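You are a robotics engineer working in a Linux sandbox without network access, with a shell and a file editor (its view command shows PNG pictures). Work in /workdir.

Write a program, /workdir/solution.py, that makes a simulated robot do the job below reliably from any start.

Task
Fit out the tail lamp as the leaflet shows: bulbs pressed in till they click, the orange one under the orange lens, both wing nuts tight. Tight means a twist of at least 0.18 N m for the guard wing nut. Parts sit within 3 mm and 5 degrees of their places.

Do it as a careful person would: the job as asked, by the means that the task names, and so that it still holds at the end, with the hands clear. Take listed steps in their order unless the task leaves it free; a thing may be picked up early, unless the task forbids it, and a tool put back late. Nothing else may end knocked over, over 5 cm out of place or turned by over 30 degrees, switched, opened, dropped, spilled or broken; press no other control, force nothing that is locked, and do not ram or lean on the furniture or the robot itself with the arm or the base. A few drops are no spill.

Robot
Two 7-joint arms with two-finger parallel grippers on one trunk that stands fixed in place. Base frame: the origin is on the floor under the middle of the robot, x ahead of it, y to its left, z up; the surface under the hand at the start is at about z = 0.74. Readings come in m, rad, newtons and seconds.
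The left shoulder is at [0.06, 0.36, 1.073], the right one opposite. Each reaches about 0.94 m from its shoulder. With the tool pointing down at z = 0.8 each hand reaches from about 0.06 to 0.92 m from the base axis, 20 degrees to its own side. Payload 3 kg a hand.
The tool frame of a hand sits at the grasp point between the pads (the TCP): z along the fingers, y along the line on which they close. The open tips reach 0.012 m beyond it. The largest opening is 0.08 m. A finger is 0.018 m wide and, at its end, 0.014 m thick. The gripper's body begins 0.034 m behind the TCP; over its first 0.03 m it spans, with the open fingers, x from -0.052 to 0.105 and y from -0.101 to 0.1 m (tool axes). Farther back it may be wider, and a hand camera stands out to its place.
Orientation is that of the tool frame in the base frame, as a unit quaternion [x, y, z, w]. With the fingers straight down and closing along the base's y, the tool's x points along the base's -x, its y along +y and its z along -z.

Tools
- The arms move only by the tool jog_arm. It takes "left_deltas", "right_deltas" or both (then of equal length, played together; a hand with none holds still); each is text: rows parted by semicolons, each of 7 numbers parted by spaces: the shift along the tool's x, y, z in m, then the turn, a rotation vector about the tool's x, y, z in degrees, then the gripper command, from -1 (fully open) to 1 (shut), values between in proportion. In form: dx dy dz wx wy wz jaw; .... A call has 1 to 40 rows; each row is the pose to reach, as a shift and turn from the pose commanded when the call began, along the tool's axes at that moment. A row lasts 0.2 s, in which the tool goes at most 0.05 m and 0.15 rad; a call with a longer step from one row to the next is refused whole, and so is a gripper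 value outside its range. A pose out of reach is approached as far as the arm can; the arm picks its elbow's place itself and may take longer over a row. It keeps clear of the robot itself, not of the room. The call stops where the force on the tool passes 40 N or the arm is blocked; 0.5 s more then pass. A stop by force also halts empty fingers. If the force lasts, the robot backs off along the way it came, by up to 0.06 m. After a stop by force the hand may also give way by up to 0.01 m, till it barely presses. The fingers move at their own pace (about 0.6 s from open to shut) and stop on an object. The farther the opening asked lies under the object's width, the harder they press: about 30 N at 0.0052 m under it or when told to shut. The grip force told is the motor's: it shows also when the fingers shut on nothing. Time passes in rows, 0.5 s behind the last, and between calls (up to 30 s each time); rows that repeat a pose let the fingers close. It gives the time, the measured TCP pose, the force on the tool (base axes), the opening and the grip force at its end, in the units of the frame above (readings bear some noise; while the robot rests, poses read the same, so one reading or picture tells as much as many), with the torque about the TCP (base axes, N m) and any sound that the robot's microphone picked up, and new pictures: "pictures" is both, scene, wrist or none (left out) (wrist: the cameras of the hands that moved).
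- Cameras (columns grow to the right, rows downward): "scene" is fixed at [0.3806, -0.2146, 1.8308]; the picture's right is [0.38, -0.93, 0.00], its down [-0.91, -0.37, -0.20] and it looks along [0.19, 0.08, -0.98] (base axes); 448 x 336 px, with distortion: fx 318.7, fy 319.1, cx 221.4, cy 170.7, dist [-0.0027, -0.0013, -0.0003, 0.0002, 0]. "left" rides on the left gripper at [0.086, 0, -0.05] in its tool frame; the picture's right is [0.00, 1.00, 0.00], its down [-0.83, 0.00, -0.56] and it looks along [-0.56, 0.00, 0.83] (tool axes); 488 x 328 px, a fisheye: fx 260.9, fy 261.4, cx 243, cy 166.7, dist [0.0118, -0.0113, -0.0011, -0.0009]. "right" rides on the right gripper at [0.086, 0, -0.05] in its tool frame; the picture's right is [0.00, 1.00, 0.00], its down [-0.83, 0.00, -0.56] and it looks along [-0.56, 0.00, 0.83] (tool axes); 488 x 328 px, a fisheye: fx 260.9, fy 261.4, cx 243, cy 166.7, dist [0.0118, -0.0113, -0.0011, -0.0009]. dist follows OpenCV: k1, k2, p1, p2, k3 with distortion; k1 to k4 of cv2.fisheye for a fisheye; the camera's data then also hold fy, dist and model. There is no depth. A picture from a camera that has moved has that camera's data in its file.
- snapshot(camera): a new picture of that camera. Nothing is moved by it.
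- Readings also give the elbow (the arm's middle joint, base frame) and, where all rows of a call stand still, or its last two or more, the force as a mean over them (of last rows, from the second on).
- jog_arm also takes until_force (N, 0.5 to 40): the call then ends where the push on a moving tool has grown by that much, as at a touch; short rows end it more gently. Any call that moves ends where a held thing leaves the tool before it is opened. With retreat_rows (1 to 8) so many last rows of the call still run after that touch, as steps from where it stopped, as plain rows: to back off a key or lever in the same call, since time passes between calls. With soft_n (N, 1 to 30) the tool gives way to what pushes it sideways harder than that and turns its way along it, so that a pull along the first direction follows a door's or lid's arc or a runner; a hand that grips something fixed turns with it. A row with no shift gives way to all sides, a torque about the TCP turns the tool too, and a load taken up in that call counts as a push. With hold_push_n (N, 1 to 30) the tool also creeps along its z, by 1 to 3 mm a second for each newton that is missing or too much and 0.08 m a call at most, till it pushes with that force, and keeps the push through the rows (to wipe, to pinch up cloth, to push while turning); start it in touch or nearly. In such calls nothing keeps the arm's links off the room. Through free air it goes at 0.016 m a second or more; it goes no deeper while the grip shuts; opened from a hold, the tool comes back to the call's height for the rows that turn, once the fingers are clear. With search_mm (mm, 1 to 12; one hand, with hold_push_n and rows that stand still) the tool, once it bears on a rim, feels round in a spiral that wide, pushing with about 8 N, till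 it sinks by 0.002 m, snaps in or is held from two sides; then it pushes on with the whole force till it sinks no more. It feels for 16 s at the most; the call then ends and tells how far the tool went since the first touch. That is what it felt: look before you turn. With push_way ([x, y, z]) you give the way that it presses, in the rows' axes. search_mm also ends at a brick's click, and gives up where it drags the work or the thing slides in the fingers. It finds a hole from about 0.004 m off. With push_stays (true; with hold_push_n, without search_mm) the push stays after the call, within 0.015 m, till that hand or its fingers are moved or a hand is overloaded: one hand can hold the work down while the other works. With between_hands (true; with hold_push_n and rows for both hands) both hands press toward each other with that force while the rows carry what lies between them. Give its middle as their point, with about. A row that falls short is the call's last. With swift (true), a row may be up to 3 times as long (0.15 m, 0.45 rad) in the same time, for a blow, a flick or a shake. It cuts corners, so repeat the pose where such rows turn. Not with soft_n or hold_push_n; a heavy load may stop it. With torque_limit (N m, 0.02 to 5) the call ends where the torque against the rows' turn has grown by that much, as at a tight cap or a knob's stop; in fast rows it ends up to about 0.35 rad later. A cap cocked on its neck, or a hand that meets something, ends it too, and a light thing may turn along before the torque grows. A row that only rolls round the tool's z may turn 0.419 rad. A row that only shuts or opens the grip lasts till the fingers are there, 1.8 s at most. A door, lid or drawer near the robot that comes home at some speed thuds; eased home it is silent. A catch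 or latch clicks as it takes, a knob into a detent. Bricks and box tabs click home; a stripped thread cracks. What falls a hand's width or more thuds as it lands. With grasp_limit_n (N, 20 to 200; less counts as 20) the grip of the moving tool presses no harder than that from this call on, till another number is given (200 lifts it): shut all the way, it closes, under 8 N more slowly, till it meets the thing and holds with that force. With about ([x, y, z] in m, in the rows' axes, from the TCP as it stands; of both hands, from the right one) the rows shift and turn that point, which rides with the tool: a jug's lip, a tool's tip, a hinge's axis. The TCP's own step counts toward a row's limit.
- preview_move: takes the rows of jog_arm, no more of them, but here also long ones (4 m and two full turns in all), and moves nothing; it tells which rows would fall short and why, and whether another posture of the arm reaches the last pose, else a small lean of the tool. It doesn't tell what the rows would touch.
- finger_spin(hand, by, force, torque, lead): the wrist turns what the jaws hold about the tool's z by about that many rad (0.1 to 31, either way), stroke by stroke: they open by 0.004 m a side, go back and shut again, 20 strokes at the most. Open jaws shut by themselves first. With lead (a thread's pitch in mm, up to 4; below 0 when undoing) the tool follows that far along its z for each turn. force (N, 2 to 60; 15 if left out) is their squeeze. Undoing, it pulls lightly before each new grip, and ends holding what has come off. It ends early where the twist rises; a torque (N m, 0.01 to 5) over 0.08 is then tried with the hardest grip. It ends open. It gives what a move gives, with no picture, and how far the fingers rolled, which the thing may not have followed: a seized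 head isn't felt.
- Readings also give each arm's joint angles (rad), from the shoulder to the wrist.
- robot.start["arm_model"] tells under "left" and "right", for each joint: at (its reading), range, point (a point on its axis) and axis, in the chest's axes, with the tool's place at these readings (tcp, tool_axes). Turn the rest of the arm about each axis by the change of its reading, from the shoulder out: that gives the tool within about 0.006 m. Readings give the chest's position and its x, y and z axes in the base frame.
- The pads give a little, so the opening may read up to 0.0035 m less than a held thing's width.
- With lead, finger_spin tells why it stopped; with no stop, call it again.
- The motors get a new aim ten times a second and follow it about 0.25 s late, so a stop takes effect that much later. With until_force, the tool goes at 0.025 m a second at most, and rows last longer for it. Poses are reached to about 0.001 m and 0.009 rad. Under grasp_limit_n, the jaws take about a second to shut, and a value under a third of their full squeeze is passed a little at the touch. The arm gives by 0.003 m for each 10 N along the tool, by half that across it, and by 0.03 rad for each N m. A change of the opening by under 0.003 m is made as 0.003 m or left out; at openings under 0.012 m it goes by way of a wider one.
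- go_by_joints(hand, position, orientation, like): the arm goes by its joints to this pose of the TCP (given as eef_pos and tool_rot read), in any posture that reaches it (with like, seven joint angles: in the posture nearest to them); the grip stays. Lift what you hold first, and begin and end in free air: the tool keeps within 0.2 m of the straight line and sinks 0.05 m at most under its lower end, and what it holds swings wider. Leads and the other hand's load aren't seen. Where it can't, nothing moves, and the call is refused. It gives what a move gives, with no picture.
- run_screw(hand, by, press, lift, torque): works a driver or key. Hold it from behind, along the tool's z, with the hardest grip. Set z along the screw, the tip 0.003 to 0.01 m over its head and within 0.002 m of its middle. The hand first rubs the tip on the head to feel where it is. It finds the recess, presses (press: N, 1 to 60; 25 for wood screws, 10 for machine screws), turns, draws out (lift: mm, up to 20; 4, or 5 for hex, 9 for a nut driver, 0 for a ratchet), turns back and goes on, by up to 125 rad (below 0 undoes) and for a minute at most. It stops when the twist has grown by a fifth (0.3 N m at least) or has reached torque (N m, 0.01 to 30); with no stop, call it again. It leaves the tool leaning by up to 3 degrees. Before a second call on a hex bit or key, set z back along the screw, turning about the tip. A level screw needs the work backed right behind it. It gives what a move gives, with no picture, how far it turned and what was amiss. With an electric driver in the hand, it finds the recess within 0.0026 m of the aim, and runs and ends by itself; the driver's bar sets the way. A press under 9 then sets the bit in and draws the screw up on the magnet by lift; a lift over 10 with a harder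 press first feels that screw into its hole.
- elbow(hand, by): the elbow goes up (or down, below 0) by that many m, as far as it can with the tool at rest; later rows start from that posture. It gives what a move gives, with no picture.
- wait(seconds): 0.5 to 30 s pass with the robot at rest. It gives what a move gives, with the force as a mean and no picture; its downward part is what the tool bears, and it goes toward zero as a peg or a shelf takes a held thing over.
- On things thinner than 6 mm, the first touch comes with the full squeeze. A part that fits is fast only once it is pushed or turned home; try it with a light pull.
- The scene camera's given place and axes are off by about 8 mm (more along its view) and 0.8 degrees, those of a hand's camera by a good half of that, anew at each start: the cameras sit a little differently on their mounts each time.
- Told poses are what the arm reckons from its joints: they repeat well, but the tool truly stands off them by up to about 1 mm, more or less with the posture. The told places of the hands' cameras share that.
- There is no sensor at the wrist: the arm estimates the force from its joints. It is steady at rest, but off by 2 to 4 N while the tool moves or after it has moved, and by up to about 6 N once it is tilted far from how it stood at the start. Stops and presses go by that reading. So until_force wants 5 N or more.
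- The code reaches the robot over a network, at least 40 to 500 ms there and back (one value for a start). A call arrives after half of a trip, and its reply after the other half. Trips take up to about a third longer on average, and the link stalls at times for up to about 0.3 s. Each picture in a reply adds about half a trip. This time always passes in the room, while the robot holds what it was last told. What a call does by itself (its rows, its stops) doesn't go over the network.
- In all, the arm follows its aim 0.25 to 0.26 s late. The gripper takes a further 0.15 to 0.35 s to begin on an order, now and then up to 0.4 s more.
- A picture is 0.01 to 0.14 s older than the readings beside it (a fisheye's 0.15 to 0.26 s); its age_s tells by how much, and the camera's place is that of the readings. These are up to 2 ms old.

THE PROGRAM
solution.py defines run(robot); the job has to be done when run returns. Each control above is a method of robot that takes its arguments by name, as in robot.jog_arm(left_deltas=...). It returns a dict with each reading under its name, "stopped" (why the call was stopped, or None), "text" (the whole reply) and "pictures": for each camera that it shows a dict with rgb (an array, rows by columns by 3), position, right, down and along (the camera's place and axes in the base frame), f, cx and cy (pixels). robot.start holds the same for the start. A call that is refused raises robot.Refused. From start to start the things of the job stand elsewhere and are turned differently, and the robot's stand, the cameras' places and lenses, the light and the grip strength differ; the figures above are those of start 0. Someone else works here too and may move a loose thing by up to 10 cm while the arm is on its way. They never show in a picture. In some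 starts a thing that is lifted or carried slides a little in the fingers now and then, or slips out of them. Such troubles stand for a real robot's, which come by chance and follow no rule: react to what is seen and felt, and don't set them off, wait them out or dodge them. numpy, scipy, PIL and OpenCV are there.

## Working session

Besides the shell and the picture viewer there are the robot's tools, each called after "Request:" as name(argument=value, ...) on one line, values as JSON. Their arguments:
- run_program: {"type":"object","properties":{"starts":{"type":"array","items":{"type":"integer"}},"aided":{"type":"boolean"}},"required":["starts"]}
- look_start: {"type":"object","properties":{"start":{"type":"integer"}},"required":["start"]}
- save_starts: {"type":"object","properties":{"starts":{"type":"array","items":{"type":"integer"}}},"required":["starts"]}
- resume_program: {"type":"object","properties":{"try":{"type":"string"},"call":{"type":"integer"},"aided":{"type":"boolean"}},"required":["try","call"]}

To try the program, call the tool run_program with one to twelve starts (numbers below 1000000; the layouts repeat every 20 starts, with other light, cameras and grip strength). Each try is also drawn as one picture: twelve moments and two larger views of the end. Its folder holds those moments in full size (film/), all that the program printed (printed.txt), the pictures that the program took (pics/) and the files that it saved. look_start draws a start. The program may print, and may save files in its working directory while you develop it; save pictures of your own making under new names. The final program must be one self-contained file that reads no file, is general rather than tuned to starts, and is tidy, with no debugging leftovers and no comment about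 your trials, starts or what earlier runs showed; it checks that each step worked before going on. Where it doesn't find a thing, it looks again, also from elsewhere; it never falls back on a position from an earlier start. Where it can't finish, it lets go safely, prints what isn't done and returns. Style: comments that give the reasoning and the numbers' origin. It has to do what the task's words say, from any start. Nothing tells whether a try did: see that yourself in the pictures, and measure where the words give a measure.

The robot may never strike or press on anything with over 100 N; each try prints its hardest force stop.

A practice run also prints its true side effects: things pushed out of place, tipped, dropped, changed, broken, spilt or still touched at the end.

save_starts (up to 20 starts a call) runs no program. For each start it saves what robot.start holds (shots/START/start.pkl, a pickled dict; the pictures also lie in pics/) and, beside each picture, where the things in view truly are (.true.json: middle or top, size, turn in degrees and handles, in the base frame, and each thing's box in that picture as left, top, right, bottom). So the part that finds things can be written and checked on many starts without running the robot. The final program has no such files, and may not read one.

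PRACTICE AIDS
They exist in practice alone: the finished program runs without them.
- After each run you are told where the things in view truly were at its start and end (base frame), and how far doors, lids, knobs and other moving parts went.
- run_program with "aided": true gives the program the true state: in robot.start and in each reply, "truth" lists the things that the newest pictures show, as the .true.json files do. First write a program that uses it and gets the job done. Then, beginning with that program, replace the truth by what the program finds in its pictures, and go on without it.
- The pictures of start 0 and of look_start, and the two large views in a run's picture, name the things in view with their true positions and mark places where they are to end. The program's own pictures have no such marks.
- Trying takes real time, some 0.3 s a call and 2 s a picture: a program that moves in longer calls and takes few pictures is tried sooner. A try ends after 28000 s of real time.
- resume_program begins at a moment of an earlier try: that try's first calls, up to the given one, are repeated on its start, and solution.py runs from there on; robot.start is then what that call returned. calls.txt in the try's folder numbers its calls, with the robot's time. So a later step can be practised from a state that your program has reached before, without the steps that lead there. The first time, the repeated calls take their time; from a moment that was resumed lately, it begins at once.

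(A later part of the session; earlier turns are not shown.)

```bash
cd /workdir && awk '{print $4}' runs/048_start60/calls.txt | sort | uniq -c; awk 'NF>4' runs/048_start60/calls.txt | head; ls runs/049_start60; cat runs/049_start60/printed.txt | head -80; cat dev/rec.py; cat dev/plain.py
```

```text
    179 go_by_joints
    614 jog_arm
    135 snapshot
calls.txt
film
film.png
joints.txt
log.txt
pics
printed.txt
solution.py
END 558
# ---- dev recorder
import pickle as _pk, time as _tm
np.set_printoptions(precision=4, suppress=True, linewidth=200)
REC=dict(n=0,truth=[],t0=_tm.time(),w=None,tag='',quiet=False)
_NAMES={'clear bulb':'clear bulb','orange bulb':'orange bulb','bowl':'reflector bowl','wing nut':'guard wing nut','guard':'lamp guard'}
_print=print; _LOG=open('log.txt','w'); _JL=open('joints.txt','w')
def say(*a): _print('[%5.0f %4.0f]'%(REC['w'].readings['time'],_tm.time()-REC['t0']),*a,flush=True,file=_LOG)
def print(*a): say(*a); _print(*[str(x)[:130] for x in a],flush=True)
def true_of(part):
    ts=[t for t in REC['truth'] if t['name']==_NAMES.get(part.kind.name,part.kind.name)]
    return min(ts,key=lambda t:np.linalg.norm(part.centre-t['centre'])) if ts else None
def cmp(part):
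    t=true_of(part)
    return '%s at %s tilt %.0f m%.2f'%(part.kind.name,part.centre,part.tilt,part.match)+(' roll %.0f'%np.degrees(np.arcsin(part.axes[2,0])) if part.kind is NUT else '')+(' | err %s true tilt %s yaw %s'%(np.round((part.centre-t['centre'])*1000,1),t['tilt'],t['yaw']) if t else '')
class _Robot:
    def __init__(s,r): s.r=r; s.Refused=r.Refused; s.start=r.start; s.calls=0
    def __getattr__(s,k):
        f=getattr(s.r,k)
        def g(**kw):
            try: out=f(**kw)
            except s.Refused as e: say('   REFUSED',k,str(e)[:60],'after call',s.calls,'like' in kw and (np.degrees(REC['w'].readings[kw['hand']+'_joint angles']).round(),np.degrees(kw['like']).round())); raise
            s.calls+=1
            if k=='snapshot':
                REC['truth']=out.get('truth') or []; w=REC['w']; h=w.left if kw['camera']=='left' else w.right
                import inspect as _in
                tag='/'.join(fr.function for fr in _in.stack()[2:6])
                _pk.dump(dict(pic=out['pictures'][kw['camera']],truth=REC['truth'],tag=tag,state=state(w),hand=h.name),open('look_%04d.pkl'%s.calls,'wb'))
            elif k in ('jog_arm','go_by_joints'):
                w=REC['w']
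                if k=='go_by_joints': kw[kw['hand']+'_deltas']=';'*98
                for h in ('left','right'):
                    if h+'_deltas' in kw: _print(s.calls,'%.0f'%out['time'],h[0],len(kw[h+'_deltas'].split(';')),np.array(out[h+'_eef_pos']).round(3),'j',np.degrees(out[h+'_joint angles']).round(),'el',np.array(out[h+'_elbow']).round(2),[l[:200] for l in out['text'].split('\n') if l.split(':')[0] not in out and 'joints allow' not in l and l.strip()],file=_JL,flush=True)
                if w.bench:
                    g=out['right_elbow'][1]-w.bench.lamp.middle[1]
                    if g<REC.get('elbow',-0.42)-0.005: REC['elbow']=g; say('   elbow y rel %.3f'%g,'call',s.calls)
                if out.get('heard'): say('   heard',out['heard'],'call',s.calls)
                st=out['stopped'] or ''
                if st and not any(x in st for x in ('changed by as much','sank and bears')): say('   stopped:',st[:150],'call',s.calls)
            return out
        return g
def _p(p): return None if p is None else (KINDS.index(p.kind),p.centre,p.axes)
def state(w):
    b=w.bench
    return dict(hands={h.name:dict(tcp=h.tcp,axes=h.axes,width=h.width,opening=h.opening,mount=h.mount,dark_grey=h.dark_grey,bias=h.bias,held=_p(h.held)) for h in w.hands},
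        lamp=b and (b.lamp.middle,b.lamp.yaw),loose=b and [_p(p) for p in b.loose],fitted=b and [_p(p) for p in b.fitted],rounds=w.rounds,thread=w.thread_left)
def restore(w,st):
    P=lambda p: p and Part(KINDS[p[0]],p[1],p[2])
    for h in w.hands:
        for k in ('opening','mount','dark_grey','bias'): setattr(h,k,st['hands'][h.name][k])
        h.held=P(st['hands'][h.name]['held'])
    w.bench=Bench(Lamp(*st['lamp'])); w.bench.loose=[P(p) for p in st['loose']]; w.bench.fitted=[P(p) for p in st['fitted']]; w.rounds=st['rounds']; w.calibrated=True; w.left.midline=w.right.midline=w.bench.lamp.middle[1]; w.thread_left=st.get('thread',THREAD_LENGTH)
_init=Worker.__init__
def _i(s,robot):
    REC['w']=s; REC['t0']=_tm.time(); REC['robot']=_Robot(robot); _init(s,REC['robot'])
Worker.__init__=_i
def wrap_log(cls,name,before=None,after=None):
    f=getattr(cls,name)
    def g(s,*a,**k):
        if before: before(s,*a,**k)
        out=f(s,*a,**k)
        if after: after(s,out,*a,**k)
        return out
    setattr(cls,name,g)
wrap_log(Worker,'find_lamp',after=lambda s,o:say('lamp',s.bench.lamp.middle,round(s.bench.lamp.yaw,2),'bias',s.left.bias*1000))
wrap_log(Worker,'survey',after=lambda s,o:say('survey missing',[(k.name,s.bench.missing(k)) for k in KINDS if s.bench.missing(k)],'call',REC['robot'].calls))
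wrap_log(Worker,'inspect',after=lambda s,o,h,p:say('  inspect',h.name,[cmp(q) for q in o if q.kind is p.kind] or 'LOST '+cmp(p)))
wrap_log(Worker,'pick',before=lambda s,h,p,g:say('  pick',h.name,p.kind.name,'call',REC['robot'].calls,'tcp',g.tcp,'lean %.0f open %.0f w %.0f cost %.1f feel %.0f'%(angle_between(g.axes[:,2],-Z),g.opening*1e3,g.width*1e3,g.cost,g.feel*1e3)))
wrap_log(Hand,'shut',after=lambda s,o,f:say('    shut',s.name,s.width,s.read('finger_force'),'z %.4f'%s.tcp[2],'F',s.read('contact_force')))
wrap_log(Worker,'lower',after=lambda s,o,h,p,*a,**k:say('    lowered',h.name,'over %.1f'%(o*1000),'xy err',np.round((h.tcp-p[0])[:2]*1000,1),'at',p[0]))

def calls(): return REC['robot'].calls
def _save(s,name): _pk.dump(state(s),open('state_%04d.pkl'%calls(),'wb')); say('==',name,'call',calls())
for _n in ('fit_bulb','set_in','set_nut_on','turn_nut_down'): wrap_log(Fitter,_n,before=lambda s,*a,_n=_n:_save(s,_n+' '+(a[0][0].name if _n=='set_in' else '')))
wrap_log(Fitter,'free_hands',before=lambda s:say('RECOVER call',calls()))
wrap_log(Worker,'lay_down',before=lambda s,h,n,l=None:say('  lay_down',h.name,h.held.kind.name,'lean',l is not None and round(angle_between(l[:,2],-Z)),'call',calls()))
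wrap_log(Fitter,'find_on_seat',after=lambda s,o,h,seat:say('    on seat',o and (np.round((o.centre-seat.centre)*1000,1).tolist(),'yaw',round(bearing(o.axes[:,0])),cmp(o))))
wrap_log(Hand,'press',after=lambda s,o:say('    pressed',s.tcp,'F',s.read('contact_force')))
wrap_log(Fitter,'hand_over',before=lambda s,*a:say('  hand_over call',calls()))
_fb=find_blade
def find_blade(v,t,a):
    p,c=_fb(v,t,a); b=c.argmax(); say('    blade',b,np.round(p[:2]*1000,1),'%.2f/%.3f'%(c[b],np.roll(c,-b)[25:-25].max())); return p,c
def _hold(s,h): REC['prior']=h.held
wrap_log(Fitter,'check_hold',before=_hold,after=lambda s,o,h:say('    hold moved',np.round((h.held.centre-REC['prior'].centre)*1000,1),'%.1f deg'%angle_between(h.held.axes[:,2],REC['prior'].axes[:,2]),cmp(h.held.placed(h.tcp,h.axes))))
wrap_log(Hand,'stand',after=lambda s,o,*a,**k:k.get('hold_push_n') and say('    push',k,'tcp',s.tcp,'F',s.read('contact_force'),'w',s.width))
def _roll(s,o,p,a,d,*x,**k):
    if 'torque_limit' in k or 'hold_push_n' in k: say('      roll %.0f z %.4f ff %s w %s Tz %s'%(d,s.tcp[2],s.read('finger_force'),s.width,s.read('wrist_torque')[2]),s.read('contact_force'))
wrap_log(Hand,'roll',after=_roll)

def guarded(f):
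    def g(robot):
        try: f(robot)
        except Exception as e:
            import traceback; say(traceback.format_exc()); _print('CRASH',repr(e)[:150],[fr.name for fr in traceback.extract_tb(e.__traceback__) if fr.name!='g'])
    return g
wrap_log(Bench,'follow_lamp',before=lambda s,v:REC.update(l=s.lamp),after=lambda s,o,v:s.lamp is not REC['l'] and say('LAMP MOVED',(s.lamp.middle-REC['l'].middle)[:2]*1000,s.lamp.yaw-REC['l'].yaw))
wrap_log(Hand,'feel',after=lambda s,o,p,*a,**k:k.get('slowly')==0.009 and say('    peck short %.1f'%(o*1000),np.round((s.tcp-p[0])[:2]*1000,1),'F',s.read('contact_force')))
# rebuilds views from the pictures of a run made without the recorder
import json,os
from PIL import Image
exec(open('/workdir/dev/ld.py').read())
def pic(run,name):
    d=json.load(open(f'/workdir/runs/{run}/pics/{name}.json')); d={k:np.array(v) if isinstance(v,list) else v for k,v in d.items()}
    d['rgb']=np.array(Image.open(f'/workdir/runs/{run}/pics/{name}.png').convert('RGB')); return d
def names(run): return sorted((f[:-4] for f in os.listdir(f'/workdir/runs/{run}/pics') if f.endswith('.png') and not f.startswith('000')),key=lambda n:int(n.split('_')[0]))
def pose_of(p):
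    cam=np.column_stack([p['right'],p['down'],p['along']]); local=np.column_stack([Y,np.cross(CAMERA_ALONG,Y),CAMERA_ALONG])
    axes=Rotation.from_matrix(cam@local.T).as_matrix(); return p['position']-axes@CAMERA_AT,axes
class Plain:
    def __init__(s,run):
        s.run=run; s.names=names(run); s.cal={}; lamps=[]
        for hand in ('right','left'):
            vs=[View(pic(run,n),np.zeros(6),np.ones(3),np.zeros(3)) for n in [n for n in s.names if hand in n][:5]]
            if hand=='right': rough=find_socket_row(vs[0])
            m,lamp=calibrate(vs,rough); lamps.append(lamp); s.cal[hand]=[m,housing_colour(vs,lamp),np.zeros(3)]
        s.cal['left'][2]=lamps[1].middle-lamps[0].middle; s.lamp=lamps[0]
    def view(s,name,width=0.08):
        p=pic(s.run,name); c=s.cal[name.split('_')[1]]; tcp,axes=pose_of(p); v=View(p,*c); v.tcp=tcp-c[2]; v.tool=axes
        return v.without([b.placed(v.tcp,axes).grown(2*MM) for b in finger_blocks(width)+BODY_BLOCKS[:1]])
    def bench(s,upto):
        b=Bench(s.lamp)
        for k in upto:
            b.fitted+=b.free_seats(k)
        return b
```

```bash
cd /workdir && cat src/c_hand.py src/g_worker.py
```

```text
# ------------------------------------------------------------------------------------------------
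# Arms
# ------------------------------------------------------------------------------------------------

# The hand's shape in its tool frame: the gripper's body, a bracket, the camera and the wrist.
BODY_BLOCKS = [block((-20, 20), (-102, 102), (-110, -34)), block((-52, -20), (-16, 16), (-80, -45)),
               block((20, 112), (-13, 13), (-85, -50)), block((-48, 48), (-48, 48), (-160, -110), 48),
               block((-62, 62), (-62, 62), (-260, -160), 62)]
FINGERTIP = 0.012  # beyond the TCP


def finger_blocks(opening):
    """Both fingers in the tool frame; each slants outward from its pad up to the body."""
    w = opening / MM / 2
    return [block((-x, x), (side * (w + inner), side * (w + outer)), zs) for side in (1, -1)
            for x, inner, outer, zs in ((9, 0, 14, (-8, 12)), (10, 3, 20, (-17, -8)), (11, 6, 27, (-34, -17)))]


def sighting(point, distance, axes):
    """The pose with these axes that has the point in the middle of the hand's picture."""
    return point - axes @ (CAMERA_AT + CAMERA_ALONG * distance), axes


class Hand:
    """One arm with its gripper and camera. A pose is (TCP, tool axes) in the base frame."""

    def __init__(self, robot, readings, name):
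        self.robot, self.readings, self.name = robot, readings, name
        self.side = 1 if name == "left" else -1
        self.chest = np.array(readings["chest position"])
        self.model = {key: np.array(value) for key, value in readings["arm_model"][name].items()}
        self.shoulder = self.chest + self.model["point"][0]
        self.opening = self.width  # the opening last asked for
        self.held = None  # the part in the fingers, told in the tool frame
        self.heard = ""  # the sounds during this hand's moves
        # Set by calibration: the camera's seat and colour cast, and what this arm tells too much.
        self.mount, self.dark_grey, self.bias = np.zeros(6), np.ones(3), np.zeros(3)
        self.midline = 0.0  # the lamp's y; the hands rest 0.41 m to either side of it

    def read(self, key):
        return self.readings[f"{self.name}_{key}"]

    @property
    def tcp(self):
        return self.read("eef_pos") - self.bias

    @property
    def axes(self):
        return Rotation.from_quat(self.read("tool_rot")).as_matrix()

    @property
    def width(self):
        return self.read("gripper_width")

    @property
    def blocks(self):
        return [b.placed(self.tcp, self.axes) for b in finger_blocks(self.width) + BODY_BLOCKS]

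    def outward(self, point):
        return bearing(point - self.shoulder)

    def easy_yaw(self, point):
        """The yaw at which the last joint stands in the middle of its range of 328 degrees."""
        return self.outward(point) - 45 * self.side

    def lean_and_yaw(self, point, axes):
        """Splits an orientation; the yaw is unwrapped so that no turn runs through the joint's stop."""
        hinge = np.cross(-Z, axes[:, 2])
        lean = unit(hinge) * np.arctan2(np.linalg.norm(hinge), -axes[2, 2])
        yaw = bearing(Rotation.from_rotvec(-lean).as_matrix() @ axes @ DOWN[:, 0])
        easy = self.easy_yaw(point)
        return lean, easy + wrap(yaw - easy)

    def wring(self, point, axes):
        """How far the last joint stands from the middle of its range in this pose."""
        return abs(self.lean_and_yaw(point, axes)[1] - self.easy_yaw(point))

    def within_reach(self, point, axes):
        """A quick test, from the arm's model.

        The wrist lies 0.21 m behind the TCP and 0.088 m off the tool's axis. Upper arm and forearm
        are 0.327 and 0.393 m long, and the forearm's own axis dips 12 degrees more. Fingers that point
        farther outward than that axis would make the wrist flip over. Far across the midline, the
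        resting arm is in the way.
        """
        back = point - 0.21 * axes[:, 2] - self.shoulder
        wrist = back - 0.088 * unit(back - axes[:, 2] * (back @ axes[:, 2]))
        span = np.linalg.norm(wrist)
        if not 0.2 < span < 0.711 or self.side * (self.midline - point[1]) > 0.16:
            return False
        dip = np.degrees(np.arccos((span ** 2 + 0.393 ** 2 - 0.327 ** 2) / (2 * span * 0.393))) + 12
        lean = np.degrees(np.arctan2(axes[:, 2] @ way(bearing(wrist)), -axes[2, 2]))
        flips = lean > angle_between(wrist, -Z) - dip + 5
        return not flips and self.wring(point, axes) + angle_between(axes[:, 2], -Z) < 154

    def pose_at(self, joints):
        """The pose at these joint angles (rad), by the robot's own model of the arm."""
        model = self.model
        point, axes = model["tcp"], model["tool_axes"].T
        spins = Rotation.from_rotvec(model["axis"] * (joints - model["at"])[:, None]).as_matrix()
        for pivot, spin in zip(model["point"][::-1], spins[::-1]):
            point, axes = pivot + spin @ (point - pivot), spin @ axes
        return self.chest + point - self.bias, axes

    def posture(self, pose):
        """The joint angles for this pose, with the elbow straight up or nearly so; None if there are none."""
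        point, axes = pose

        def misses(joints, upright):
            at, turned_to = self.pose_at(joints)
            return np.r_[at - point, 0.1 * (turned_to - axes).ravel(), upright * joints[2]]

        outward, (low, high) = self.outward(point), self.model["range"].T
        yaw = self.lean_and_yaw(point, axes)[1]
        guess = np.radians([-self.side * outward, 20, 0, 115, 0, 45, self.side * (yaw - outward)])
        joints = np.clip(guess, low + 0.1, high - 0.1)
        for upright in (0.05, 0.002):
            fit = least_squares(misses, joints, bounds=(low + 0.05, high - 0.05), ftol=1e-4, args=(upright,))
            joints = fit.x
            if np.abs(fit.fun[:-1]).max() < MM and abs(joints[2]) < 0.5:
                return joints
        return None

    def swing_to(self, pose, joints, halvings=2):
        """Goes by the joints: straight moves alone let the elbow drift, till it meets the wall.

        Where the robot finds no way, it is given the same way in halves.
        """
        point, axes = pose
        try:
            stopped = self.call(self.robot.go_by_joints, hand=self.name, position=(point + self.bias).tolist(),
                                orientation=Rotation.from_matrix(axes).as_quat().tolist(), like=joints.tolist())
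        except Refusal:
            if not halvings:
                raise
            midway = (self.read("joint angles") + joints) / 2
            self.swing_to(self.pose_at(midway), midway, halvings - 1)
            return self.swing_to(pose, joints, halvings - 1)
        if stopped:
            raise Trouble(f"the {self.name} hand did not get where it was sent ({stopped})")

    def steps(self, poses, stride=0.045, swing=8.0):
        """Cuts the way through the poses into rows of at most this stride and swing."""
        rows, (p0, r0) = [], (self.tcp, self.axes)
        for p1, r1 in poses:
            (lean0, yaw0), (lean1, yaw1) = self.lean_and_yaw(p0, r0), self.lean_and_yaw(p1, r1)
            angle = np.degrees(np.linalg.norm(lean1 - lean0)) + abs(yaw1 - yaw0)
            count = int(max(1, np.ceil(np.linalg.norm(p1 - p0) / stride), np.ceil(angle / swing)))
            for f in np.arange(1, count + 1) / count:
                lean = Rotation.from_rotvec(lean0 + f * (lean1 - lean0)).as_matrix()
                rows.append((p0 + f * (p1 - p0), lean @ tool(yaw0 + f * (yaw1 - yaw0))))
            p0, r0 = p1, r1
        return rows

    def deltas(self, rows):
        p0, r0 = self.tcp, self.axes
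        jaw = np.clip(1 - self.opening / 0.04, -1, 1)
        numbers = [[*(r0.T @ (p - p0)), *Rotation.from_matrix(r0.T @ r).as_rotvec(degrees=True), jaw]
                   for p, r in rows]
        return {f"{self.name}_deltas": ";".join(" ".join(f"{v:.5f}" for v in row) for row in numbers)}

    def call(self, control, **arguments):
        """One call; tells why it was stopped ('' if it wasn't)."""
        width = self.width
        try:
            reply = control(**arguments)
        except self.robot.Refused as refusal:
            raise Refusal(f"a move was refused: {refusal}")
        self.readings.clear()
        self.readings.update(reply)
        self.heard += str(reply.get("heard") or "")
        stopped = reply["stopped"] or ""
        if self.held and ("left the tool" in stopped or self.width < 0.4 * width):
            name, self.held = self.held.kind.name, None
            raise Trouble(f"the {name} slipped out of the {self.name} hand")
        return stopped

    def play(self, rows, **options):
        for first in range(0, len(rows), 40):
            stopped = self.call(self.robot.jog_arm, **self.deltas(rows[first:first + 40]), **options)
            if stopped:
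                return stopped
        return ""

    def move(self, *poses, stride=0.045):
        """Goes through free air. Each pose is told twice, so that the arm doesn't cut the corner."""
        stopped = self.play(self.steps([pose for pose in poses for _ in range(2)], stride))
        if not stopped and np.linalg.norm(self.tcp - poses[-1][0]) > 0.004:
            stopped = self.play(self.steps(poses[-1:] * 2, stride))  # a load had bent the arm at the start
        if stopped or np.linalg.norm(self.tcp - poses[-1][0]) > 0.008:
            raise Trouble(f"the {self.name} hand did not get where it was sent ({stopped or 'out of reach'})")

    def shift(self, by, stride=0.02):
        self.move((self.tcp + by, self.axes), stride=stride)

    def roll(self, point, axes, degrees, swing=22.0, **options):
        """From this pose, turns about the tool's z alone, which may go faster than other turns."""
        angles = np.linspace(0, degrees, int(np.ceil(abs(degrees) / swing)) + 1)[1:]
        rows = self.steps([(point, axes)], 0.007) + [(point, axes @ turn(Z, angle)) for angle in angles]
        return self.play(rows, **options)

    def home_in(self, pose):
        """The joints stick a little, so the arm lands up to a millimetre off; it is sent again if so."""
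        for _ in range(4):
            if np.linalg.norm(self.tcp - pose[0]) < 0.6 * MM:
                return
            self.play(self.steps([pose, pose]))

    def feel(self, pose, force=8, slowly=0.006):
        """Goes toward the pose till it touches; tells how far short it stopped.

        A stop takes effect 0.25 s late, so the last stretch goes at 7 mm/s, where that adds 6 N.
        """
        point, axes = pose
        back = unit(self.tcp - point)
        rows = self.steps([(point + back * slowly, axes)], 0.004)
        rows += [(point + back * left, axes) for left in np.arange(0, slowly - 0.5 * MM, 1.4 * MM)[::-1]]
        self.play(rows, until_force=force)
        return np.linalg.norm(self.tcp - point)

    def press(self):
        """Presses down till something snaps or the robot's limit of 40 N is near, and eases off again.

        The arm gives by 0.3 mm for each newton, so each step adds 7 N at most.
        """
        start, asked = self.tcp[2], 0.0
        while asked < 0.02 and "snap" not in self.heard and self.read("contact_force")[2] < 34:
            if self.play([(self.tcp - 2 * MM * Z, self.axes)]):
                return
            asked += 2 * MM
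        self.play([(at_height(self.tcp, 2 * self.tcp[2] - start + asked), self.axes)])

    def stand(self, rows=1, **options):
        """Rows that don't move, for the grip or for the robot's own ways of pressing."""
        row = f"0 0 0 0 0 0 {np.clip(1 - self.opening / 0.04, -1, 1):.4f}"
        return self.call(self.robot.jog_arm, **{f"{self.name}_deltas": ";".join([row] * rows)}, **options)

    def shut(self, force):
        self.opening = 0.0
        self.stand(grasp_limit_n=force)

    def open(self, opening):
        self.held, self.opening = None, opening
        self.stand()

    def look(self):
        """A new picture, with the hand's own fingers and body masked."""
        view = View(self.robot.snapshot(camera=self.name)["pictures"][self.name], self.mount, self.dark_grey, self.bias)
        return view.without([b.grown(2 * MM) for b in self.blocks[:7]])


# ------------------------------------------------------------------------------------------------
# Moving about the bench: looking, picking up and laying down
# ------------------------------------------------------------------------------------------------

# Looks at the sockets for calibration: (place along the lamp, distance, yaw, pitch), for the left arm.
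CALIBRATION_LOOKS = ((0.11, 0.2, 0, 30), (0.09, 0.17, -90, 5), (-0.08, 0.2, 0, 0), (0, 0.17, 80, 5))
# Looks over the whole bench, from 0.28 m: (x, y in the lamp's frame, pitch).
SURVEY_LOOKS = {"left": ((0, 0.27, 20), (0.14, 0.29, 5), (-0.08, 0.06, 20), (0.15, 0.05, 0)),
                "right": ((0.15, -0.03, 0), (0.12, -0.32, 5), (-0.03, -0.32, 20))}
# Where parts are laid down: behind the lamp, or on the lane in front of the board, which both hands reach with ease.
LANE_X = -0.13
SPOT_XS = (0.125, LANE_X, LANE_X - 0.05, LANE_X - 0.1)
GUARD_ROW_X = 0.215  # where the guard is laid out, and can go back to if need be


class Worker:
    def __init__(self, robot):
        self.readings = dict(robot.start)
        self.left, self.right = self.hands = [Hand(robot, self.readings, name) for name in ("left", "right")]
        self.bench, self.calibrated = None, False
        self.rounds = 0  # of troubles so far; looks are varied by it, so that a poor one isn't repeated
        self.failed = []  # the grasps that went wrong, which count against those like them

    def other(self, hand):
        return self.right if hand is self.left else self.left

    def nearer_hand(self, part):
        return self.left if part.centre[1] > self.left.midline else self.right

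    def park(self, hand):
        rest = np.array([0.42, hand.midline + 0.41 * hand.side, 1.0])
        if np.linalg.norm(hand.tcp - rest) > 0.02:
            self.travel(hand, (rest, DOWN), alone=False)

    def travel(self, hand, pose, alone=True):
        """Goes up, across and down. Across is off the wall, and no higher than hand and load need to pass."""
        if alone:
            self.park(self.other(hand))
        goal, axes = pose
        ends = [self.bench.off_wall(point) if self.bench else point for point in (hand.tcp, goal)]
        obstacles = self.bench.obstacles() + self.bench.ground if self.bench else []
        load = hand.held.skin[::3] if hand.held else np.zeros((1, 3))
        for floor in (min(hand.tcp[2], goal[2]) if self.bench else 1.0) + np.arange(0, 0.25, 0.015):
            up, over = (at_height(point, max(point[2], floor)) for point in ends)
            joints = hand.posture((over, axes))
            if joints is None:
                raise Trouble(f"the {hand.name} hand can't reach where it is needed")
            swing = [hand.pose_at(q) for q in np.linspace(hand.read("joint angles"), joints, 30)]
            swing = [(tcp + (up - hand.tcp) * (1 - n / 29), rotation) for n, (tcp, rotation) in enumerate(swing)]
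            carried = np.array([tcp + load @ rotation.T for tcp, rotation in swing])
            if min(distances(carried, obstacles, 0.02).min(),
                   room(swing, round(hand.width, 2), round(hand.opening, 2), obstacles, 0.02).min()) > 0.018:
                break
        if np.linalg.norm(up - hand.tcp) > MM or (hand.opening > 0 and abs(hand.opening - hand.width) > 0.004):
            hand.move((up, hand.axes))
        hand.swing_to((over, axes), joints)
        if np.linalg.norm(over - goal) > MM:
            hand.move((at_height(goal, over[2]), axes), pose)

    def look(self, hand):
        return hand.look().without([b.grown(0.01) for b in self.other(hand).blocks])

    def look_at(self, hand, point, distance, yaw, pitch):
        """Where the arm is too short for that look, the hand leans outward."""
        axes, hinge = turn(Z, yaw) @ turn(Y, pitch) @ DOWN, way(hand.outward(point) - 90)
        poses = [sighting(point, distance, turn(hinge, lean) @ axes) for lean in range(0, 50, 10)]
        hand.opening = 0.08
        self.travel(hand, next((pose for pose in poses if hand.within_reach(*pose)), poses[0]))
        return self.look(hand)

    def find_lamp(self):
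        """Finds the lamp, calibrates both cameras on it and looks round. The right arm's reckoning sets the frame."""
        for x, y in ((0.6, 0), (0.6, -0.15), (0.5, 0.1), (0.7, 0), (0.45, -0.1)):
            first = self.look_at(self.right, np.array([x, y, SOCKET_Z]), 0.32, 0, 15)
            rough = find_socket_row(first)
            if rough:
                break
        else:
            raise Trouble("the lamp was not found")
        self.bench, lamps = Bench(rough), []
        self.left.midline = self.right.midline = rough.middle[1]
        for hand, views in ((self.right, [first]), (self.left, [])):
            hand.bias = np.zeros(3)
            for y, distance, yaw, pitch in CALIBRATION_LOOKS + ((0, 0.3, 0, 15),) * (not views):
                point = rough.at(0.01 * (self.rounds % 3), y * hand.side, SOCKET_Z)
                views.append(self.look_at(hand, point, distance, yaw * hand.side, pitch))
            hand.mount, lamp = calibrate(views, rough)
            hand.dark_grey = housing_colour(views, lamp)
            lamps.append(lamp)
        self.left.bias = lamps[1].middle - lamps[0].middle
        self.bench, self.calibrated = Bench(lamps[0]), True
        self.survey()

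    def survey(self):
        """Looks over the whole bench; after troubles, from other places that reach farther out."""
        spread, farther = ((1, 0), (1.25, 0), (1, -0.1), (0.8, 0.03))[self.rounds % 4]
        views = []
        for hand in sorted(self.hands, key=lambda h: abs(h.tcp[1] - h.midline)):
            for x, y, pitch in SURVEY_LOOKS[hand.name]:
                views.append(self.look_at(hand, self.bench.lamp.at(x + farther, y * spread, BOARD_Z), 0.28, 0, pitch))
        self.bench.follow_lamp(views)
        self.bench.update(views, self.bench.lamp.at(0, 0, 0), 0.6)

    def close_views(self, hand, part):
        """Two views from a quarter turn apart, as near and as upright as there is room and reach for."""
        outward, views = hand.outward(part.centre), []
        sides = sorted((1, -1), key=lambda s: angle_between(hand.axes[:, 0], -way(outward + 45 * s)))
        nearest, spread, swing = (0.2, 0.08, 20) if part.kind is GUARD else (0.15, 0, 45)
        for side in sides:
            yaw = outward + swing * side + (0, -25, 25)[self.rounds % 3]
            point = part.centre + spread * side * unit(part.axes[:, 1] * part.axes[1, 1])
            poses = [sighting(point, nearest + farther, tool(yaw, lean, outward))
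                     for farther in (0, 0.03, 0.06, 0.1) for lean in (0, 12, 24, 36)]
            poses = [(self.bench.off_wall(tcp), axes) for tcp, axes in poses]
            gaps = room(poses, 0.08, 0.08, self.bench.obstacles(), 0.02)
            good = [pose for pose, gap in zip(poses, gaps) if gap > 0.016 and hand.within_reach(*pose)]
            if not good:
                raise Trouble(f"the {hand.name} hand can't look at the {part.kind.name}")
            hand.opening = 0.08
            self.travel(hand, good[0])
            views.append(self.look(hand))
        return views

    def inspect(self, hand, part):
        """Looks closely at a part and its neighbours; gives those that were seen anew."""
        before = list(self.bench.loose)
        self.bench.update(self.close_views(hand, part), part.centre, 0.05)
        return [p for p in self.bench.loose if p not in before and level_distance(p.centre, part.centre) < 0.06]

    def placing(self, hand, held, width):
        """The hand's best pose for setting the held part on its seat; None if it can't.

        A bulb first only meets its socket. The fingers don't fit into the well beside a bowl, so
        that is let go with their tips 2 mm over the housing, when it is round its bulb already.
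        """
        seat, options = self.bench.seat(held.kind), []
        overs = (9.6,) if held.kind in BULBS else (22, 24, 26, 29) if held.kind is BOWL else (0,)
        for over, yaw in product(overs, range(0, 360, 15 if held.kind in (BOWL, *LENSES) else 180)):
            axes = turn(Z, yaw) @ seat.axes @ held.axes.T
            tcp = seat.centre + over * MM * Z - axes @ held.centre
            cost = angle_between(axes[:, 0], hand.axes[:, 0]) / 180 + 2 * over
            options.append(Grasp(tcp, axes, round(width + 0.009, 3), round(width, 3), cost))
        return next((g for _, g in ranked(hand, options, self.bench.obstacles(), self.bench.ground)), None)

    def plans(self, parts, hands):
        """Ways to go on, the best first, as (direct, hand, part, grasp).

        Either a part is taken so that one of these hands can fit it, or it is first moved to a
        better place, which costs as much as a gap of only 2 mm, or else a neighbour is moved away.
        """
        neighbours = [p for p in self.bench.loose
                      if p not in parts and any(distances(q.skin, p.blocks, 0.05).min() < 0.03 for q in parts)]
        tiers = ((0, 4, parts, hands), (4, 14, parts, self.hands), (14, np.inf, neighbours, self.hands))
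        options = []
        for price, next_price, candidates, takers in tiers:
            for part, hand in product(candidates, takers):
                far_side = max(0, hand.side * (hand.midline - part.centre[1])) / 0.1
                ways = [replace(g, cost=g.cost + price + far_side + 6 * sum(map(g.resembles, self.failed)))
                        for g in grasps(part, direct=not price)]
                good = ranked(hand, ways, self.bench.obstacles([part]), self.bench.ground)
                options += [(cost, not price, hand, part, grasp) for cost, grasp in good[:8]]
            options.sort(key=lambda option: option[0])
            while options and options[0][0] < next_price:
                _, direct, hand, part, grasp = options.pop(0)
                needs_seat = direct and part.kind not in (*BULBS, NUT)
                if not needs_seat or self.placing(hand, part.within(*grasp.pose), grasp.width):
                    yield direct, hand, part, grasp

    def fetch(self, kinds, hands, wanted=lambda part: True):
        """Takes up a part so that one of these hands can fit it, and gives that hand; None if no part is as wanted.

        What has fallen on the lamp goes first, and else the easiest part, which makes room round the
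        others. A hand takes only what its own camera has seen from close by.
        """
        inspected = {}
        for _ in range(16):
            if not any(p.kind in kinds for p in self.bench.loose):
                self.survey()
            parts = [p for p in self.bench.loose if p.kind in kinds]
            if not parts:
                raise Trouble(f"no {' or '.join(kind.name for kind in kinds)} is to be seen")
            parts = list(filter(wanted, parts))
            parts = list(filter(self.bench.on_lamp, parts)) or parts
            if not parts:
                return None
            for direct, hand, part, grasp in self.plans(parts, hands):
                if hand.posture(grasp.pose) is not None:
                    break
            else:
                part = next((p for p in parts if p not in inspected), None)
                if part is None:
                    raise Trouble(f"there is no room to take the {parts[0].kind.name}")
                hand = self.nearer_hand(part)
            if inspected.get(part) is not hand:
                inspected.update({p: hand for p in self.inspect(hand, part)})
                continue
            self.pick(hand, part, grasp)
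            if direct:
                return hand
            seat = self.bench.seat(part.kind)
            self.lay_down(hand, min(hands, key=lambda h: level_distance(h.shoulder, seat.centre)), grasp.attitude)
            inspected = {}
        raise Trouble(f"the {kinds[0].name} could not be brought to lie well")

    def pick(self, hand, part, grasp):
        hand.opening = grasp.opening
        self.travel(hand, grasp.backed_off(0.04))
        hand.home_in(grasp.backed_off(0.04))
        # A last look, since someone may have moved the part while the arm was on its way.
        view = self.look(hand)
        again = refine(part, [view], (0.01, 0.01, 0.001, 3, 3, 20))
        play = 4 * MM if part.kind is GUARD else 2.5 * MM
        if again.match < 0.35 or across(again.centre - part.centre, part.centre - view.place) > play:
            self.bench.loose.remove(part)
            raise Trouble(f"the {part.kind.name} is no longer where it was seen")
        short = hand.feel(grasp.backed_off(-grasp.feel), force=7 if grasp.feel else 10) - grasp.feel
        if short > 3 * MM:
            self.failed.append(grasp)
            raise Trouble(f"the fingers met something {short / MM:.0f} mm over the {part.kind.name}")
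        hand.shut(part.kind.grip)
        if abs(hand.width - grasp.width) > grasp.slack:
            self.failed.append(grasp)
            raise Trouble(f"the grip on the {part.kind.name} reads {hand.width / MM:.1f} mm")
        # The pads have centred and squared the part between them.
        hand.held = part.within(hand.tcp, grasp.axes)
        hand.held.centre[1] = part.within(*grasp.pose).centre[1]
        self.bench.loose.remove(part)
        hand.shift(0.03 * Z)

    def lower(self, hand, pose, beyond=2 * MM, start=0.02):
        """Lowers the held part till it touches; tells how far over the pose that was."""
        tcp, axes = pose
        self.travel(hand, (tcp + start * Z, axes))
        hand.home_in((tcp + start * Z, axes))
        hand.feel((tcp - beyond * Z, axes), slowly=beyond + 4 * MM)
        return hand.tcp[2] - tcp[2]

    def let_go(self, hand, spread=0.009):
        hand.open(min(0.08, hand.width + spread))
        hand.shift(-0.04 * hand.axes[:, 2])

    def free_spots(self, hand, attitude):
        """Poses in which the hand can lay its part down. What falls may bounce 0.15 m, so the table's edge costs."""
        held, width, obstacles = hand.held, round(hand.width, 3), self.bench.obstacles()
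        opening = round(width + 0.01, 3)
        points, extra = hand_skin(opening, width)
        yaws, xs = range(0, 360, 20), SPOT_XS
        if held.kind is GUARD:
            yaws, xs = np.array([90, -90]) - bearing(attitude @ held.axes[:, 1]), (*SPOT_XS, GUARD_ROW_X)
        for axes in (turn(Z, yaw) @ attitude for yaw in yaws):
            hanging = held.placed(np.zeros(3), axes)
            lowest, skin = min(hanging.hull[:, 2].min(), (points @ axes[2] - extra).min()), hanging.skin[::5]
            for x, y in product(xs, np.arange(-0.24, 0.33, 0.04)):
                tcp = self.bench.lamp.at(x, y, BOARD_Z if x > 0 else TABLE_Z) - at_height(hanging.centre, lowest)
                if hand.within_reach(tcp, axes) and min(level_distance(tcp, h.shoulder) for h in self.hands) > 0.38:
                    gap = distances(skin + tcp, obstacles, 0.04).min()
                    cost = (0.04 - gap) * 60 + level_distance(tcp, hand.tcp) * 5 + (hand.wring(tcp, axes) / 150) ** 2
                    if gap > 0.015:
                        yield Grasp(tcp, axes, opening, width, cost + 15 * max(-x, 0))

    def lay_down(self, hand, next_hand, attitude=None):
        """Lays the held part on a free spot, if it can so that the next hand has a good grasp of it there.

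        A part settles a few millimetres and degrees off as it is let go, so that grasp gets room to spare.
        """
        obstacles = self.bench.obstacles()
        wider = [b.grown(0.01) for b in obstacles]
        spots = sorted(self.free_spots(hand, hand.axes if attitude is None else attitude), key=lambda spot: spot.cost)

        def handy(spot):
            part = hand.held.placed(*spot.pose)
            first = sorted(list(grasps(part, True)) or grasps(part, False), key=lambda grasp: grasp.cost)[:2]
            return any(cost < first[0].cost + 1.5 for cost, _ in ranked(next_hand, first, wider, self.bench.ground))

        for spot in chain(filter(handy, spots), spots):
            roomy = any(cost < spot.cost + 2 for cost, _ in ranked(hand, [spot], obstacles, []))
            if roomy and hand.posture(spot.pose) is not None:
                self.lower(hand, spot.pose, beyond=MM)
                self.bench.loose.append(hand.held.placed(hand.tcp, hand.axes))
                return self.let_go(hand, 0.01)
        raise Trouble(f"there is no free spot for the {hand.held.kind.name}")
```

```bash
cd /workdir && cat src/h_steps.py src/z_run.py
```

```text
# ------------------------------------------------------------------------------------------------
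# The steps of the leaflet
# ------------------------------------------------------------------------------------------------

# A lying bulb can't be taken by its dome, so it is handed over, with the hands meeting in a V.
GIVING = frame(np.array([0, 1, -1]), np.array([0, -1, -1]))
TAKING = frame(np.array([0, -1, -1]), np.array([0, 1, -1]))
DOME_GRIP = 0.0165  # from the bulb's middle to the TCP of the hand that plugs it in
BLADE_TIP = DOME_GRIP + 0.023
# Where the blade is tried, in mm along the tool's x and y. The slot takes it from 0.9 mm off.
BLADE_TRIES = ((0, 0), (1.3, 0), (-1.3, 0), (0, 1.3), (0, -1.3), (2.6, 0), (-2.6, 0))

# Nor can a lying nut be taken from its wings' side. Its V is wider, since the grippers stand crosswise.
GIVING_NUT = frame(-X, turn(X, -60) @ -Z)

NUT_GRIP = 0.0145  # from the nut's middle up to the TCP, so that the fingertips clear its body
ON_STUD = 0.812 + FINGERTIP  # the TCP's height when the fingertips are level with the stud's tip
NUT_OPENING = 0.013  # leaves the wings 25 degrees of play either way
PRIED = 0.0085  # an opening wider than the wings (3 mm) and the stud between them (6 mm) account for
THREAD_PITCH, THREAD_LENGTH = 0.001, 0.006

MOST_TROUBLES = 8  # with one kind of part, before the job is given up


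def by_dome(bulb):
    return Grasp(bulb.at(DOME_GRIP * Z), TAKING, 0.036, 0.019)


def by_tips(nut):
    """Across the wings, round the other hand's finger, and 30 degrees off the nut's axis to clear that hand."""
    away = nut.axes[:, 1] * np.sign(nut.axes[:, 1] @ GIVING_NUT[:, 2])
    axes = frame(away, -nut.axes[:, 2]) @ turn(Y, -30)
    return Grasp(nut.at(0.003 * Z) - 0.006 * axes[:, 2], axes, 0.042, 0.031)


def find_blade(view, tcp, axes):
    """A held bulb's blade, seen end-on as a light bar before the darker collar.

    Gives the blade's middle in the tool frame, and for each turn from 0 to 179 degrees how sharp
    the bar's long edges come out when the picture is summed that way.
    """
    light = np.log(view.rgb.mean(2) + 4)

    def sampled(points):
        return view.sample(light, tcp + points @ axes.T)

    # The collar's end, 10 mm in radius and 10.5 mm behind the tip, is darker than the gripper.
    middles = grid((BLADE_TIP - 0.0105) * Z, 0.008, 0.005, 0.2 * MM).reshape(-1, 1, 3)
    spokes = np.array([way(b) for b in range(0, 360, 6)])
    rim = sampled(middles + 0.0105 * spokes) - sampled(middles + 0.0095 * spokes)
    middle = middles[np.clip(rim, 0, 0.7).mean(1).argmax(), 0] + 0.0105 * Z
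    strip = grid(np.zeros(3), 0.006, 0.0035, 0.2 * MM)
    profiles = np.array([sampled(middle + strip @ turn(Z, angle).T).mean(0) for angle in range(180)])
    return middle, (np.diff(profiles) ** 2).sum(1)


class Fitter(Worker):
    thread_left = THREAD_LENGTH  # by the count of its turns, for the nut that is being fitted

    def find_on_seat(self, hand, seat):
        """The bulb or nut that stands on this seat, home or not, or None. Its height shows to 1.5 mm."""
        views = self.close_views(hand, seat)
        guesses = [Part(seat.kind, seat.centre + rise * MM * Z, turn(Z, yaw))
                   for rise, yaw in product((1, 5), range(0, 180, 30))]
        seen = max((refine(guess, views, (0.003, 0.003, 0.004, 2, 2, 30)) for guess in guesses), key=lambda p: p.match)
        return seen if seen.match > GOOD_MATCH and seen.filled(views) > seat.kind.least_fill else None

    def fit_bulb(self):
        """A bulb that is unaccounted for may stand in its socket already, from an attempt that was broken off."""
        for seat in [self.bench.seat(kind) for kind in BULBS if self.bench.missing(kind)]:
            if self.find_on_seat(self.right, seat):
                return self.press_home(self.right, seat)
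        self.fetch(BULBS, [self.left])
        self.hand_over(GIVING, by_dome)
        for _ in range(3):
            self.measure_blade()
            if self.plug_in():
                return
        raise Trouble("the bulb would not go into its socket")

    def meeting_place(self, height):
        """Over the lane, and no higher than the hands need."""
        return np.array([self.bench.lamp.at(LANE_X + 0.02, 0, 0)[0], 0.0, TABLE_Z + height])

    def hand_over(self, giving, grasp_of):
        """The left hand offers its part with these axes, and the right takes it by the grasp that suits it there."""
        left, right = self.hands
        offer = self.meeting_place(0.11), giving
        self.travel(left, offer)
        left.home_in(offer)
        part = left.held.placed(left.tcp, left.axes)
        grasp = grasp_of(part)
        right.opening = grasp.opening
        self.travel(right, grasp.backed_off(0.13), alone=False)
        right.move(grasp.backed_off(0.035))
        right.home_in(grasp.backed_off(0.035))
        if right.feel(grasp.pose) > 3 * MM:
            raise Trouble(f"the hands met before the {part.kind.name} could be handed over")
        right.shut(40)
        if abs(right.width - grasp.width) > grasp.slack:
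            raise Trouble(f"the right hand's grip on the {part.kind.name} reads {right.width / MM:.1f} mm")
        right.held = part.within(*grasp.pose)
        left.open(left.width + 0.012)
        back = left.tcp - 0.03 * giving[:, 2]
        left.move((back, giving), (back + 0.03 * grasp.axes[:, 2], giving), stride=0.015)

    def measure_blade(self):
        """Finds how the blade stands in the right hand.

        The two pictures are half a turn of that hand apart, so that the errors of the other arm
        and its camera cancel.
        """
        left, right = self.hands
        tcp = self.meeting_place(0.16) - 0.02 * TAKING[:, 2]  # with room for the left camera under the bulb
        end_on = sighting(tcp + BLADE_TIP * TAKING[:, 2], 0.085, turn(X, -56) @ GIVING)
        aside = end_on[0] + [0, 0.08, 0.02], end_on[1]
        left.opening = 0.08
        if level_distance(right.tcp, tcp) > 0.03:
            self.travel(right, (tcp, TAKING))
            self.travel(left, aside, alone=False)
        right.move((tcp, TAKING))
        left.move(end_on)
        found = [find_blade(left.look(), right.tcp, right.axes)]
        for start, by in ((0, 180), (180, -180), (0, 180)):
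            right.roll(tcp, TAKING @ turn(Z, start), by)
            right.stand()
            found = [found[-1], find_blade(left.look(), right.tcp, right.axes)]
            turns = [sharpness.argmax() for _, sharpness in found]
            if abs(wrap(turns[0] - turns[1], 180)) < 4:
                break
        else:
            turns = None
        left.move(aside)
        if not turns:
            raise Trouble("the bulb's blade can't be made out")
        tip = (found[0][0] + found[1][0]) / 2 * [1, 0, 1]  # the pads centre it along y
        if abs(tip[0]) > 2.2 * MM:  # end-on, that can't be told from a lean of 4 degrees, which may jam in the slot
            raise Trouble("the bulb sits askew in the hand")
        right.held = Part(right.held.kind, tip - 0.023 * Z, turn(Z, turns[1]) @ turn(X, 180))

    def plug_in(self):
        """Tells whether the bulb is in; if its blade missed the slot, it is still held.

        The blade slides 6 mm into the slot, and needs up to 30 N for the last 3 mm. A first touch beside
        the slot gauges the socket's top. Between tries the bulb is lifted, since rubbing would tip it.
        """
        hand = self.right
        seat, placing = self.bench.seat(hand.held.kind), self.placing(hand, hand.held, hand.width)
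        if not placing:
            raise Trouble("the hand has no room at the socket")
        tcp, axes = placing.pose
        proud = self.lower(hand, (tcp + 0.0045 * seat.axes[:, 1], axes), beyond=4 * MM, start=0.04)
        if proud > 0.009:
            raise Trouble(f"the bulb met something {proud / MM:.0f} mm over its socket")
        for x, y in BLADE_TRIES:
            aim = at_height(tcp + axes @ [x, y, 0] * MM, tcp[2] + proud)
            hand.move((at_height(hand.tcp, aim[2] + 3 * MM), axes), (aim + 3 * MM * Z, axes))
            hand.home_in((aim + 3 * MM * Z, axes))
            if hand.feel((aim - 0.007 * Z, axes), slowly=0.009) < 2.5 * MM:
                break
        else:
            hand.shift(0.04 * Z)
            return False
        hand.heard = ""
        hand.press()
        self.let_go(hand, 0.007)
        if "snap" in hand.heard:
            self.bench.fitted.append(seat)
        else:
            self.press_home(hand, seat)
        return True

    def press_home(self, hand, seat):
        """Rights the bulb between the pads, since it can lean along its slot, and presses on its dome."""
        axes = tool(self.bench.lamp.yaw)
        round_it, on_top = (seat.at((DOME_GRIP + 3 * MM) * Z), axes), (seat.at((0.023 + FINGERTIP) * Z), axes)
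        hand.heard, hand.opening = "", 0.04
        self.lower(hand, round_it, beyond=0.0, start=0.03)
        hand.shut(20)
        self.let_go(hand)
        hand.shut(25)
        self.lower(hand, on_top, beyond=0.0, start=0.03)
        hand.press()
        proud = hand.tcp[2] - on_top[0][2]
        hand.shift(0.04 * Z)
        if "snap" not in hand.heard and abs(proud) > 1.5 * MM:
            raise Trouble(f"the {seat.kind.name} did not click home")
        self.bench.fitted.append(seat)

    def check_hold(self, hand):
        """Looks at the held part, which may have slid between the pads or turned about their axis.

        One picture tells that to about 2 mm across the line of sight and to 7 degrees, so less is
        taken for no change.
        """
        part, view = hand.held.placed(hand.tcp, hand.axes), self.look(hand)
        seen = refine(part, [view], (0.008, 0.0003, 0.008, 0.5, 15, 0.5), hand.axes)
        slid = across(seen.centre - part.centre, part.centre - view.place) > 2.5 * MM
        if (slid or angle_between(seen.axes[:, 2], part.axes[:, 2]) > 8) and seen.match > GOOD_MATCH:
            hand.held = seen.within(hand.tcp, hand.axes)

    def set_in(self, kinds):
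        """Fits a bowl, a lens or the guard, none of which needs force."""
        hand = self.fetch(kinds, self.hands)
        seat = self.bench.seat(hand.held.kind)
        for look in (True, False):
            placing = self.placing(hand, hand.held, hand.width)
            if not placing:
                raise Trouble(f"the hand has no room to set the {seat.kind.name} in")
            if look:
                self.travel(hand, (placing.tcp + 0.04 * Z, placing.axes))
                self.check_hold(hand)
        start = 0.025 if seat.kind is GUARD else 0.015  # the guard meets the studs 17 mm over its seat
        proud = self.lower(hand, placing.pose, 0.0 if seat.kind is BOWL else 2 * MM, start)
        for _ in range(3):
            if proud > 2.5 * MM:
                hand.stand(3, hold_push_n=6, search_mm=3)
                proud = hand.tcp[2] - placing.tcp[2]
        if proud > 2.5 * MM:
            raise Trouble(f"the {seat.kind.name} stays {proud / MM:.0f} mm over its seat")
        self.let_go(hand)
        views = [self.look(hand)]
        if not (bowl_shows(seat, views) if seat.kind is BOWL else seat.filled(views) > 0):
            raise Trouble(f"the {seat.kind.name} is not seen in its seat")
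        self.bench.fitted.append(seat)

    def fetch_nut(self, hand):
        """A nut that lies is stood up first. It is let go 10 degrees off upright, to keep the camera off the table."""
        for _ in range(5):
            if self.fetch((NUT,), [hand], standing):
                return
            if self.fetch((NUT,), [self.left], lambda nut: not standing(nut)):
                self.hand_over(GIVING_NUT, by_tips)
                self.lay_down(self.right, hand, DOWN @ turn(Y, -20))
        raise Trouble("the wing nut could not be stood up")

    def set_nut_on(self, hand, seat):
        """Sets a nut on its stud, with the fingers to either side of the lamp's axis and so clear of the lens."""
        self.fetch_nut(hand)
        axes = tool(self.bench.lamp.yaw - 90 * hand.side)
        tcp = seat.at(0.0145 * Z) - axes @ hand.held.centre  # with the nut's base on the stud's tip
        self.lower(hand, (tcp, axes), beyond=0.013, start=0.01)
        for _ in range(3):
            if tcp[2] - hand.tcp[2] < 0.005:
                hand.stand(3, hold_push_n=6, search_mm=2.5)
        if tcp[2] - hand.tcp[2] < 0.005:  # it slides 8.5 mm down the stud before its thread meets
            raise Trouble("the wing nut did not go onto its stud")
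        self.let_go(hand, 0.006)

    def turn_nut_down(self, hand, nut):
        """Turns the nut by its wings, half a turn to a stroke, till it resists. Two strokes press, to start the thread.

        The wrist's torque reading is too rough to tell that, but the grip can: the wings pry the
        fingers apart with a lever of at least their width, 18 mm, which at 20 N takes 0.36 N m.
        Some 30 degrees later the whole lamp would turn, so near the guard the strokes go in such steps.
        """
        lowest, wings, last = SEATS[NUT][1] + NUT_GRIP, bearing(nut.axes[:, 0]), hand.easy_yaw(nut.centre) - 100
        hand.opening = NUT_OPENING
        self.travel(hand, (at_height(nut.centre, lowest + 0.03), tool(last + 90)))
        for stroke in range(20):
            near, height = self.thread_left < 1.8 * MM, lowest + self.thread_left
            # Fingertips that shut at the very height of the stud's tip would wedge on its edge.
            height = min(height, ON_STUD - 1.8 * MM) if near else max(height, ON_STUD + 1.8 * MM)
            point, yaw = at_height(nut.centre, height), last + 45 + (wings - last - 45) % 180
            hand.roll(point + 0.012 * Z, hand.axes, hand.lean_and_yaw(point, hand.axes)[1] - yaw)
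            if hand.feel((point, tool(yaw)), force=10) > 3 * MM:
                raise Trouble("the fingers did not get down beside the nut's wings")
            hand.shut(20)
            if not 1.5 * MM < hand.width < PRIED:
                raise Trouble(f"the grip on the nut's wings reads {hand.width / MM:.1f} mm")
            steps = int(np.ceil((yaw - last) / 27)) if near else 1
            options = dict(swing=15, hold_push_n=5) if stroke < 2 and not near else dict(torque_limit=0.9)
            for _ in range(steps):
                hand.roll(hand.tcp, hand.axes, (yaw - last) / steps, **options)
                if hand.width > PRIED:
                    return self.let_go(hand)
            wings = hand.lean_and_yaw(point, hand.axes)[1]
            self.thread_left = max(self.thread_left - (yaw - wings) / 360 * THREAD_PITCH, 0)
            hand.open(NUT_OPENING)
        raise Trouble("the wing nut does not get tight")

    def fit_nut(self):
        """As with a bulb, a nut that is unaccounted for may be on its stud already."""
        seat = self.bench.seat(NUT)
        hand = self.nearer_hand(seat)
        nut = self.bench.missing(NUT) and self.find_on_seat(hand, seat)
        if not nut:
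            self.set_nut_on(hand, seat)
            nut = self.find_on_seat(hand, seat)
        if not nut:
            raise Trouble("the wing nut is not seen on its stud")
        self.turn_nut_down(hand, nut)
        nut = self.find_on_seat(hand, seat)
        if not nut or nut.centre[2] > seat.centre[2] + 2.5 * MM:
            raise Trouble("the wing nut resists, but is not seen to be down")
        self.bench.fitted.append(nut)
        self.thread_left = THREAD_LENGTH

    def free_hands(self):
        """Lays down what is held; the empty hand goes first, since it may be in the other's way."""
        for hand in sorted(self.hands, key=lambda h: h.held is not None):
            if hand.held:
                hand.shift(0.03 * Z)
                end_on = hand.held.kind in BULBS and abs(hand.held.axes[2, 2]) > 0.7
                self.lay_down(hand, hand, tool(180, 45) if end_on else DOWN if hand.held.kind in BULBS else None)
            elif hand.tcp[2] < 0.99:
                self.let_go(hand)

    def stand_down(self):
        """Leaves both hands empty and clear of the work, as far as they still can move."""
        for _ in range(3):
            with suppress(Trouble):
                if any(hand.held for hand in self.hands):
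                    self.free_hands()
                for hand in sorted(self.hands, key=lambda h: h.tcp[2]):
                    self.park(hand)
                return

    def unfitted(self, kind):
        return len(self.bench.free_seats(kind)) if self.bench else kind.count

    def persist(self, step, done):
        """Repeats a step till all is done. After a trouble it frees the hands and looks at the bench anew."""
        troubles, troubled = 0, False
        while not done():
            try:
                if troubled:
                    self.free_hands()
                    if self.calibrated:
                        self.survey()
                troubled = False
                step()
            except Trouble as trouble:
                print(f"Trouble: {trouble}.")
                troubles, troubled, self.rounds = troubles + 1, True, self.rounds + 1
                if troubles == MOST_TROUBLES:
                    raise


def run(robot):
    fitter = Fitter(robot)
    stages = {BULBS: fitter.fit_bulb, (BOWL,): lambda: fitter.set_in((BOWL,)), LENSES: lambda: fitter.set_in(LENSES),
              (GUARD,): lambda: fitter.set_in((GUARD,)), (NUT,): fitter.fit_nut}
    try:
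        fitter.persist(fitter.find_lamp, lambda: fitter.calibrated)
        for kinds, step in stages.items():
            fitter.persist(step, lambda: not any(map(fitter.unfitted, kinds)))
        print("The lamp is fitted out.")
    except Trouble as trouble:
        undone = [f"{fitter.unfitted(kind)} x {kind.name}" for kind in chain(*stages) if fitter.unfitted(kind)]
        print(f"Stopped, since {trouble}. Not fitted: {', '.join(undone)}.")
    fitter.stand_down()
```

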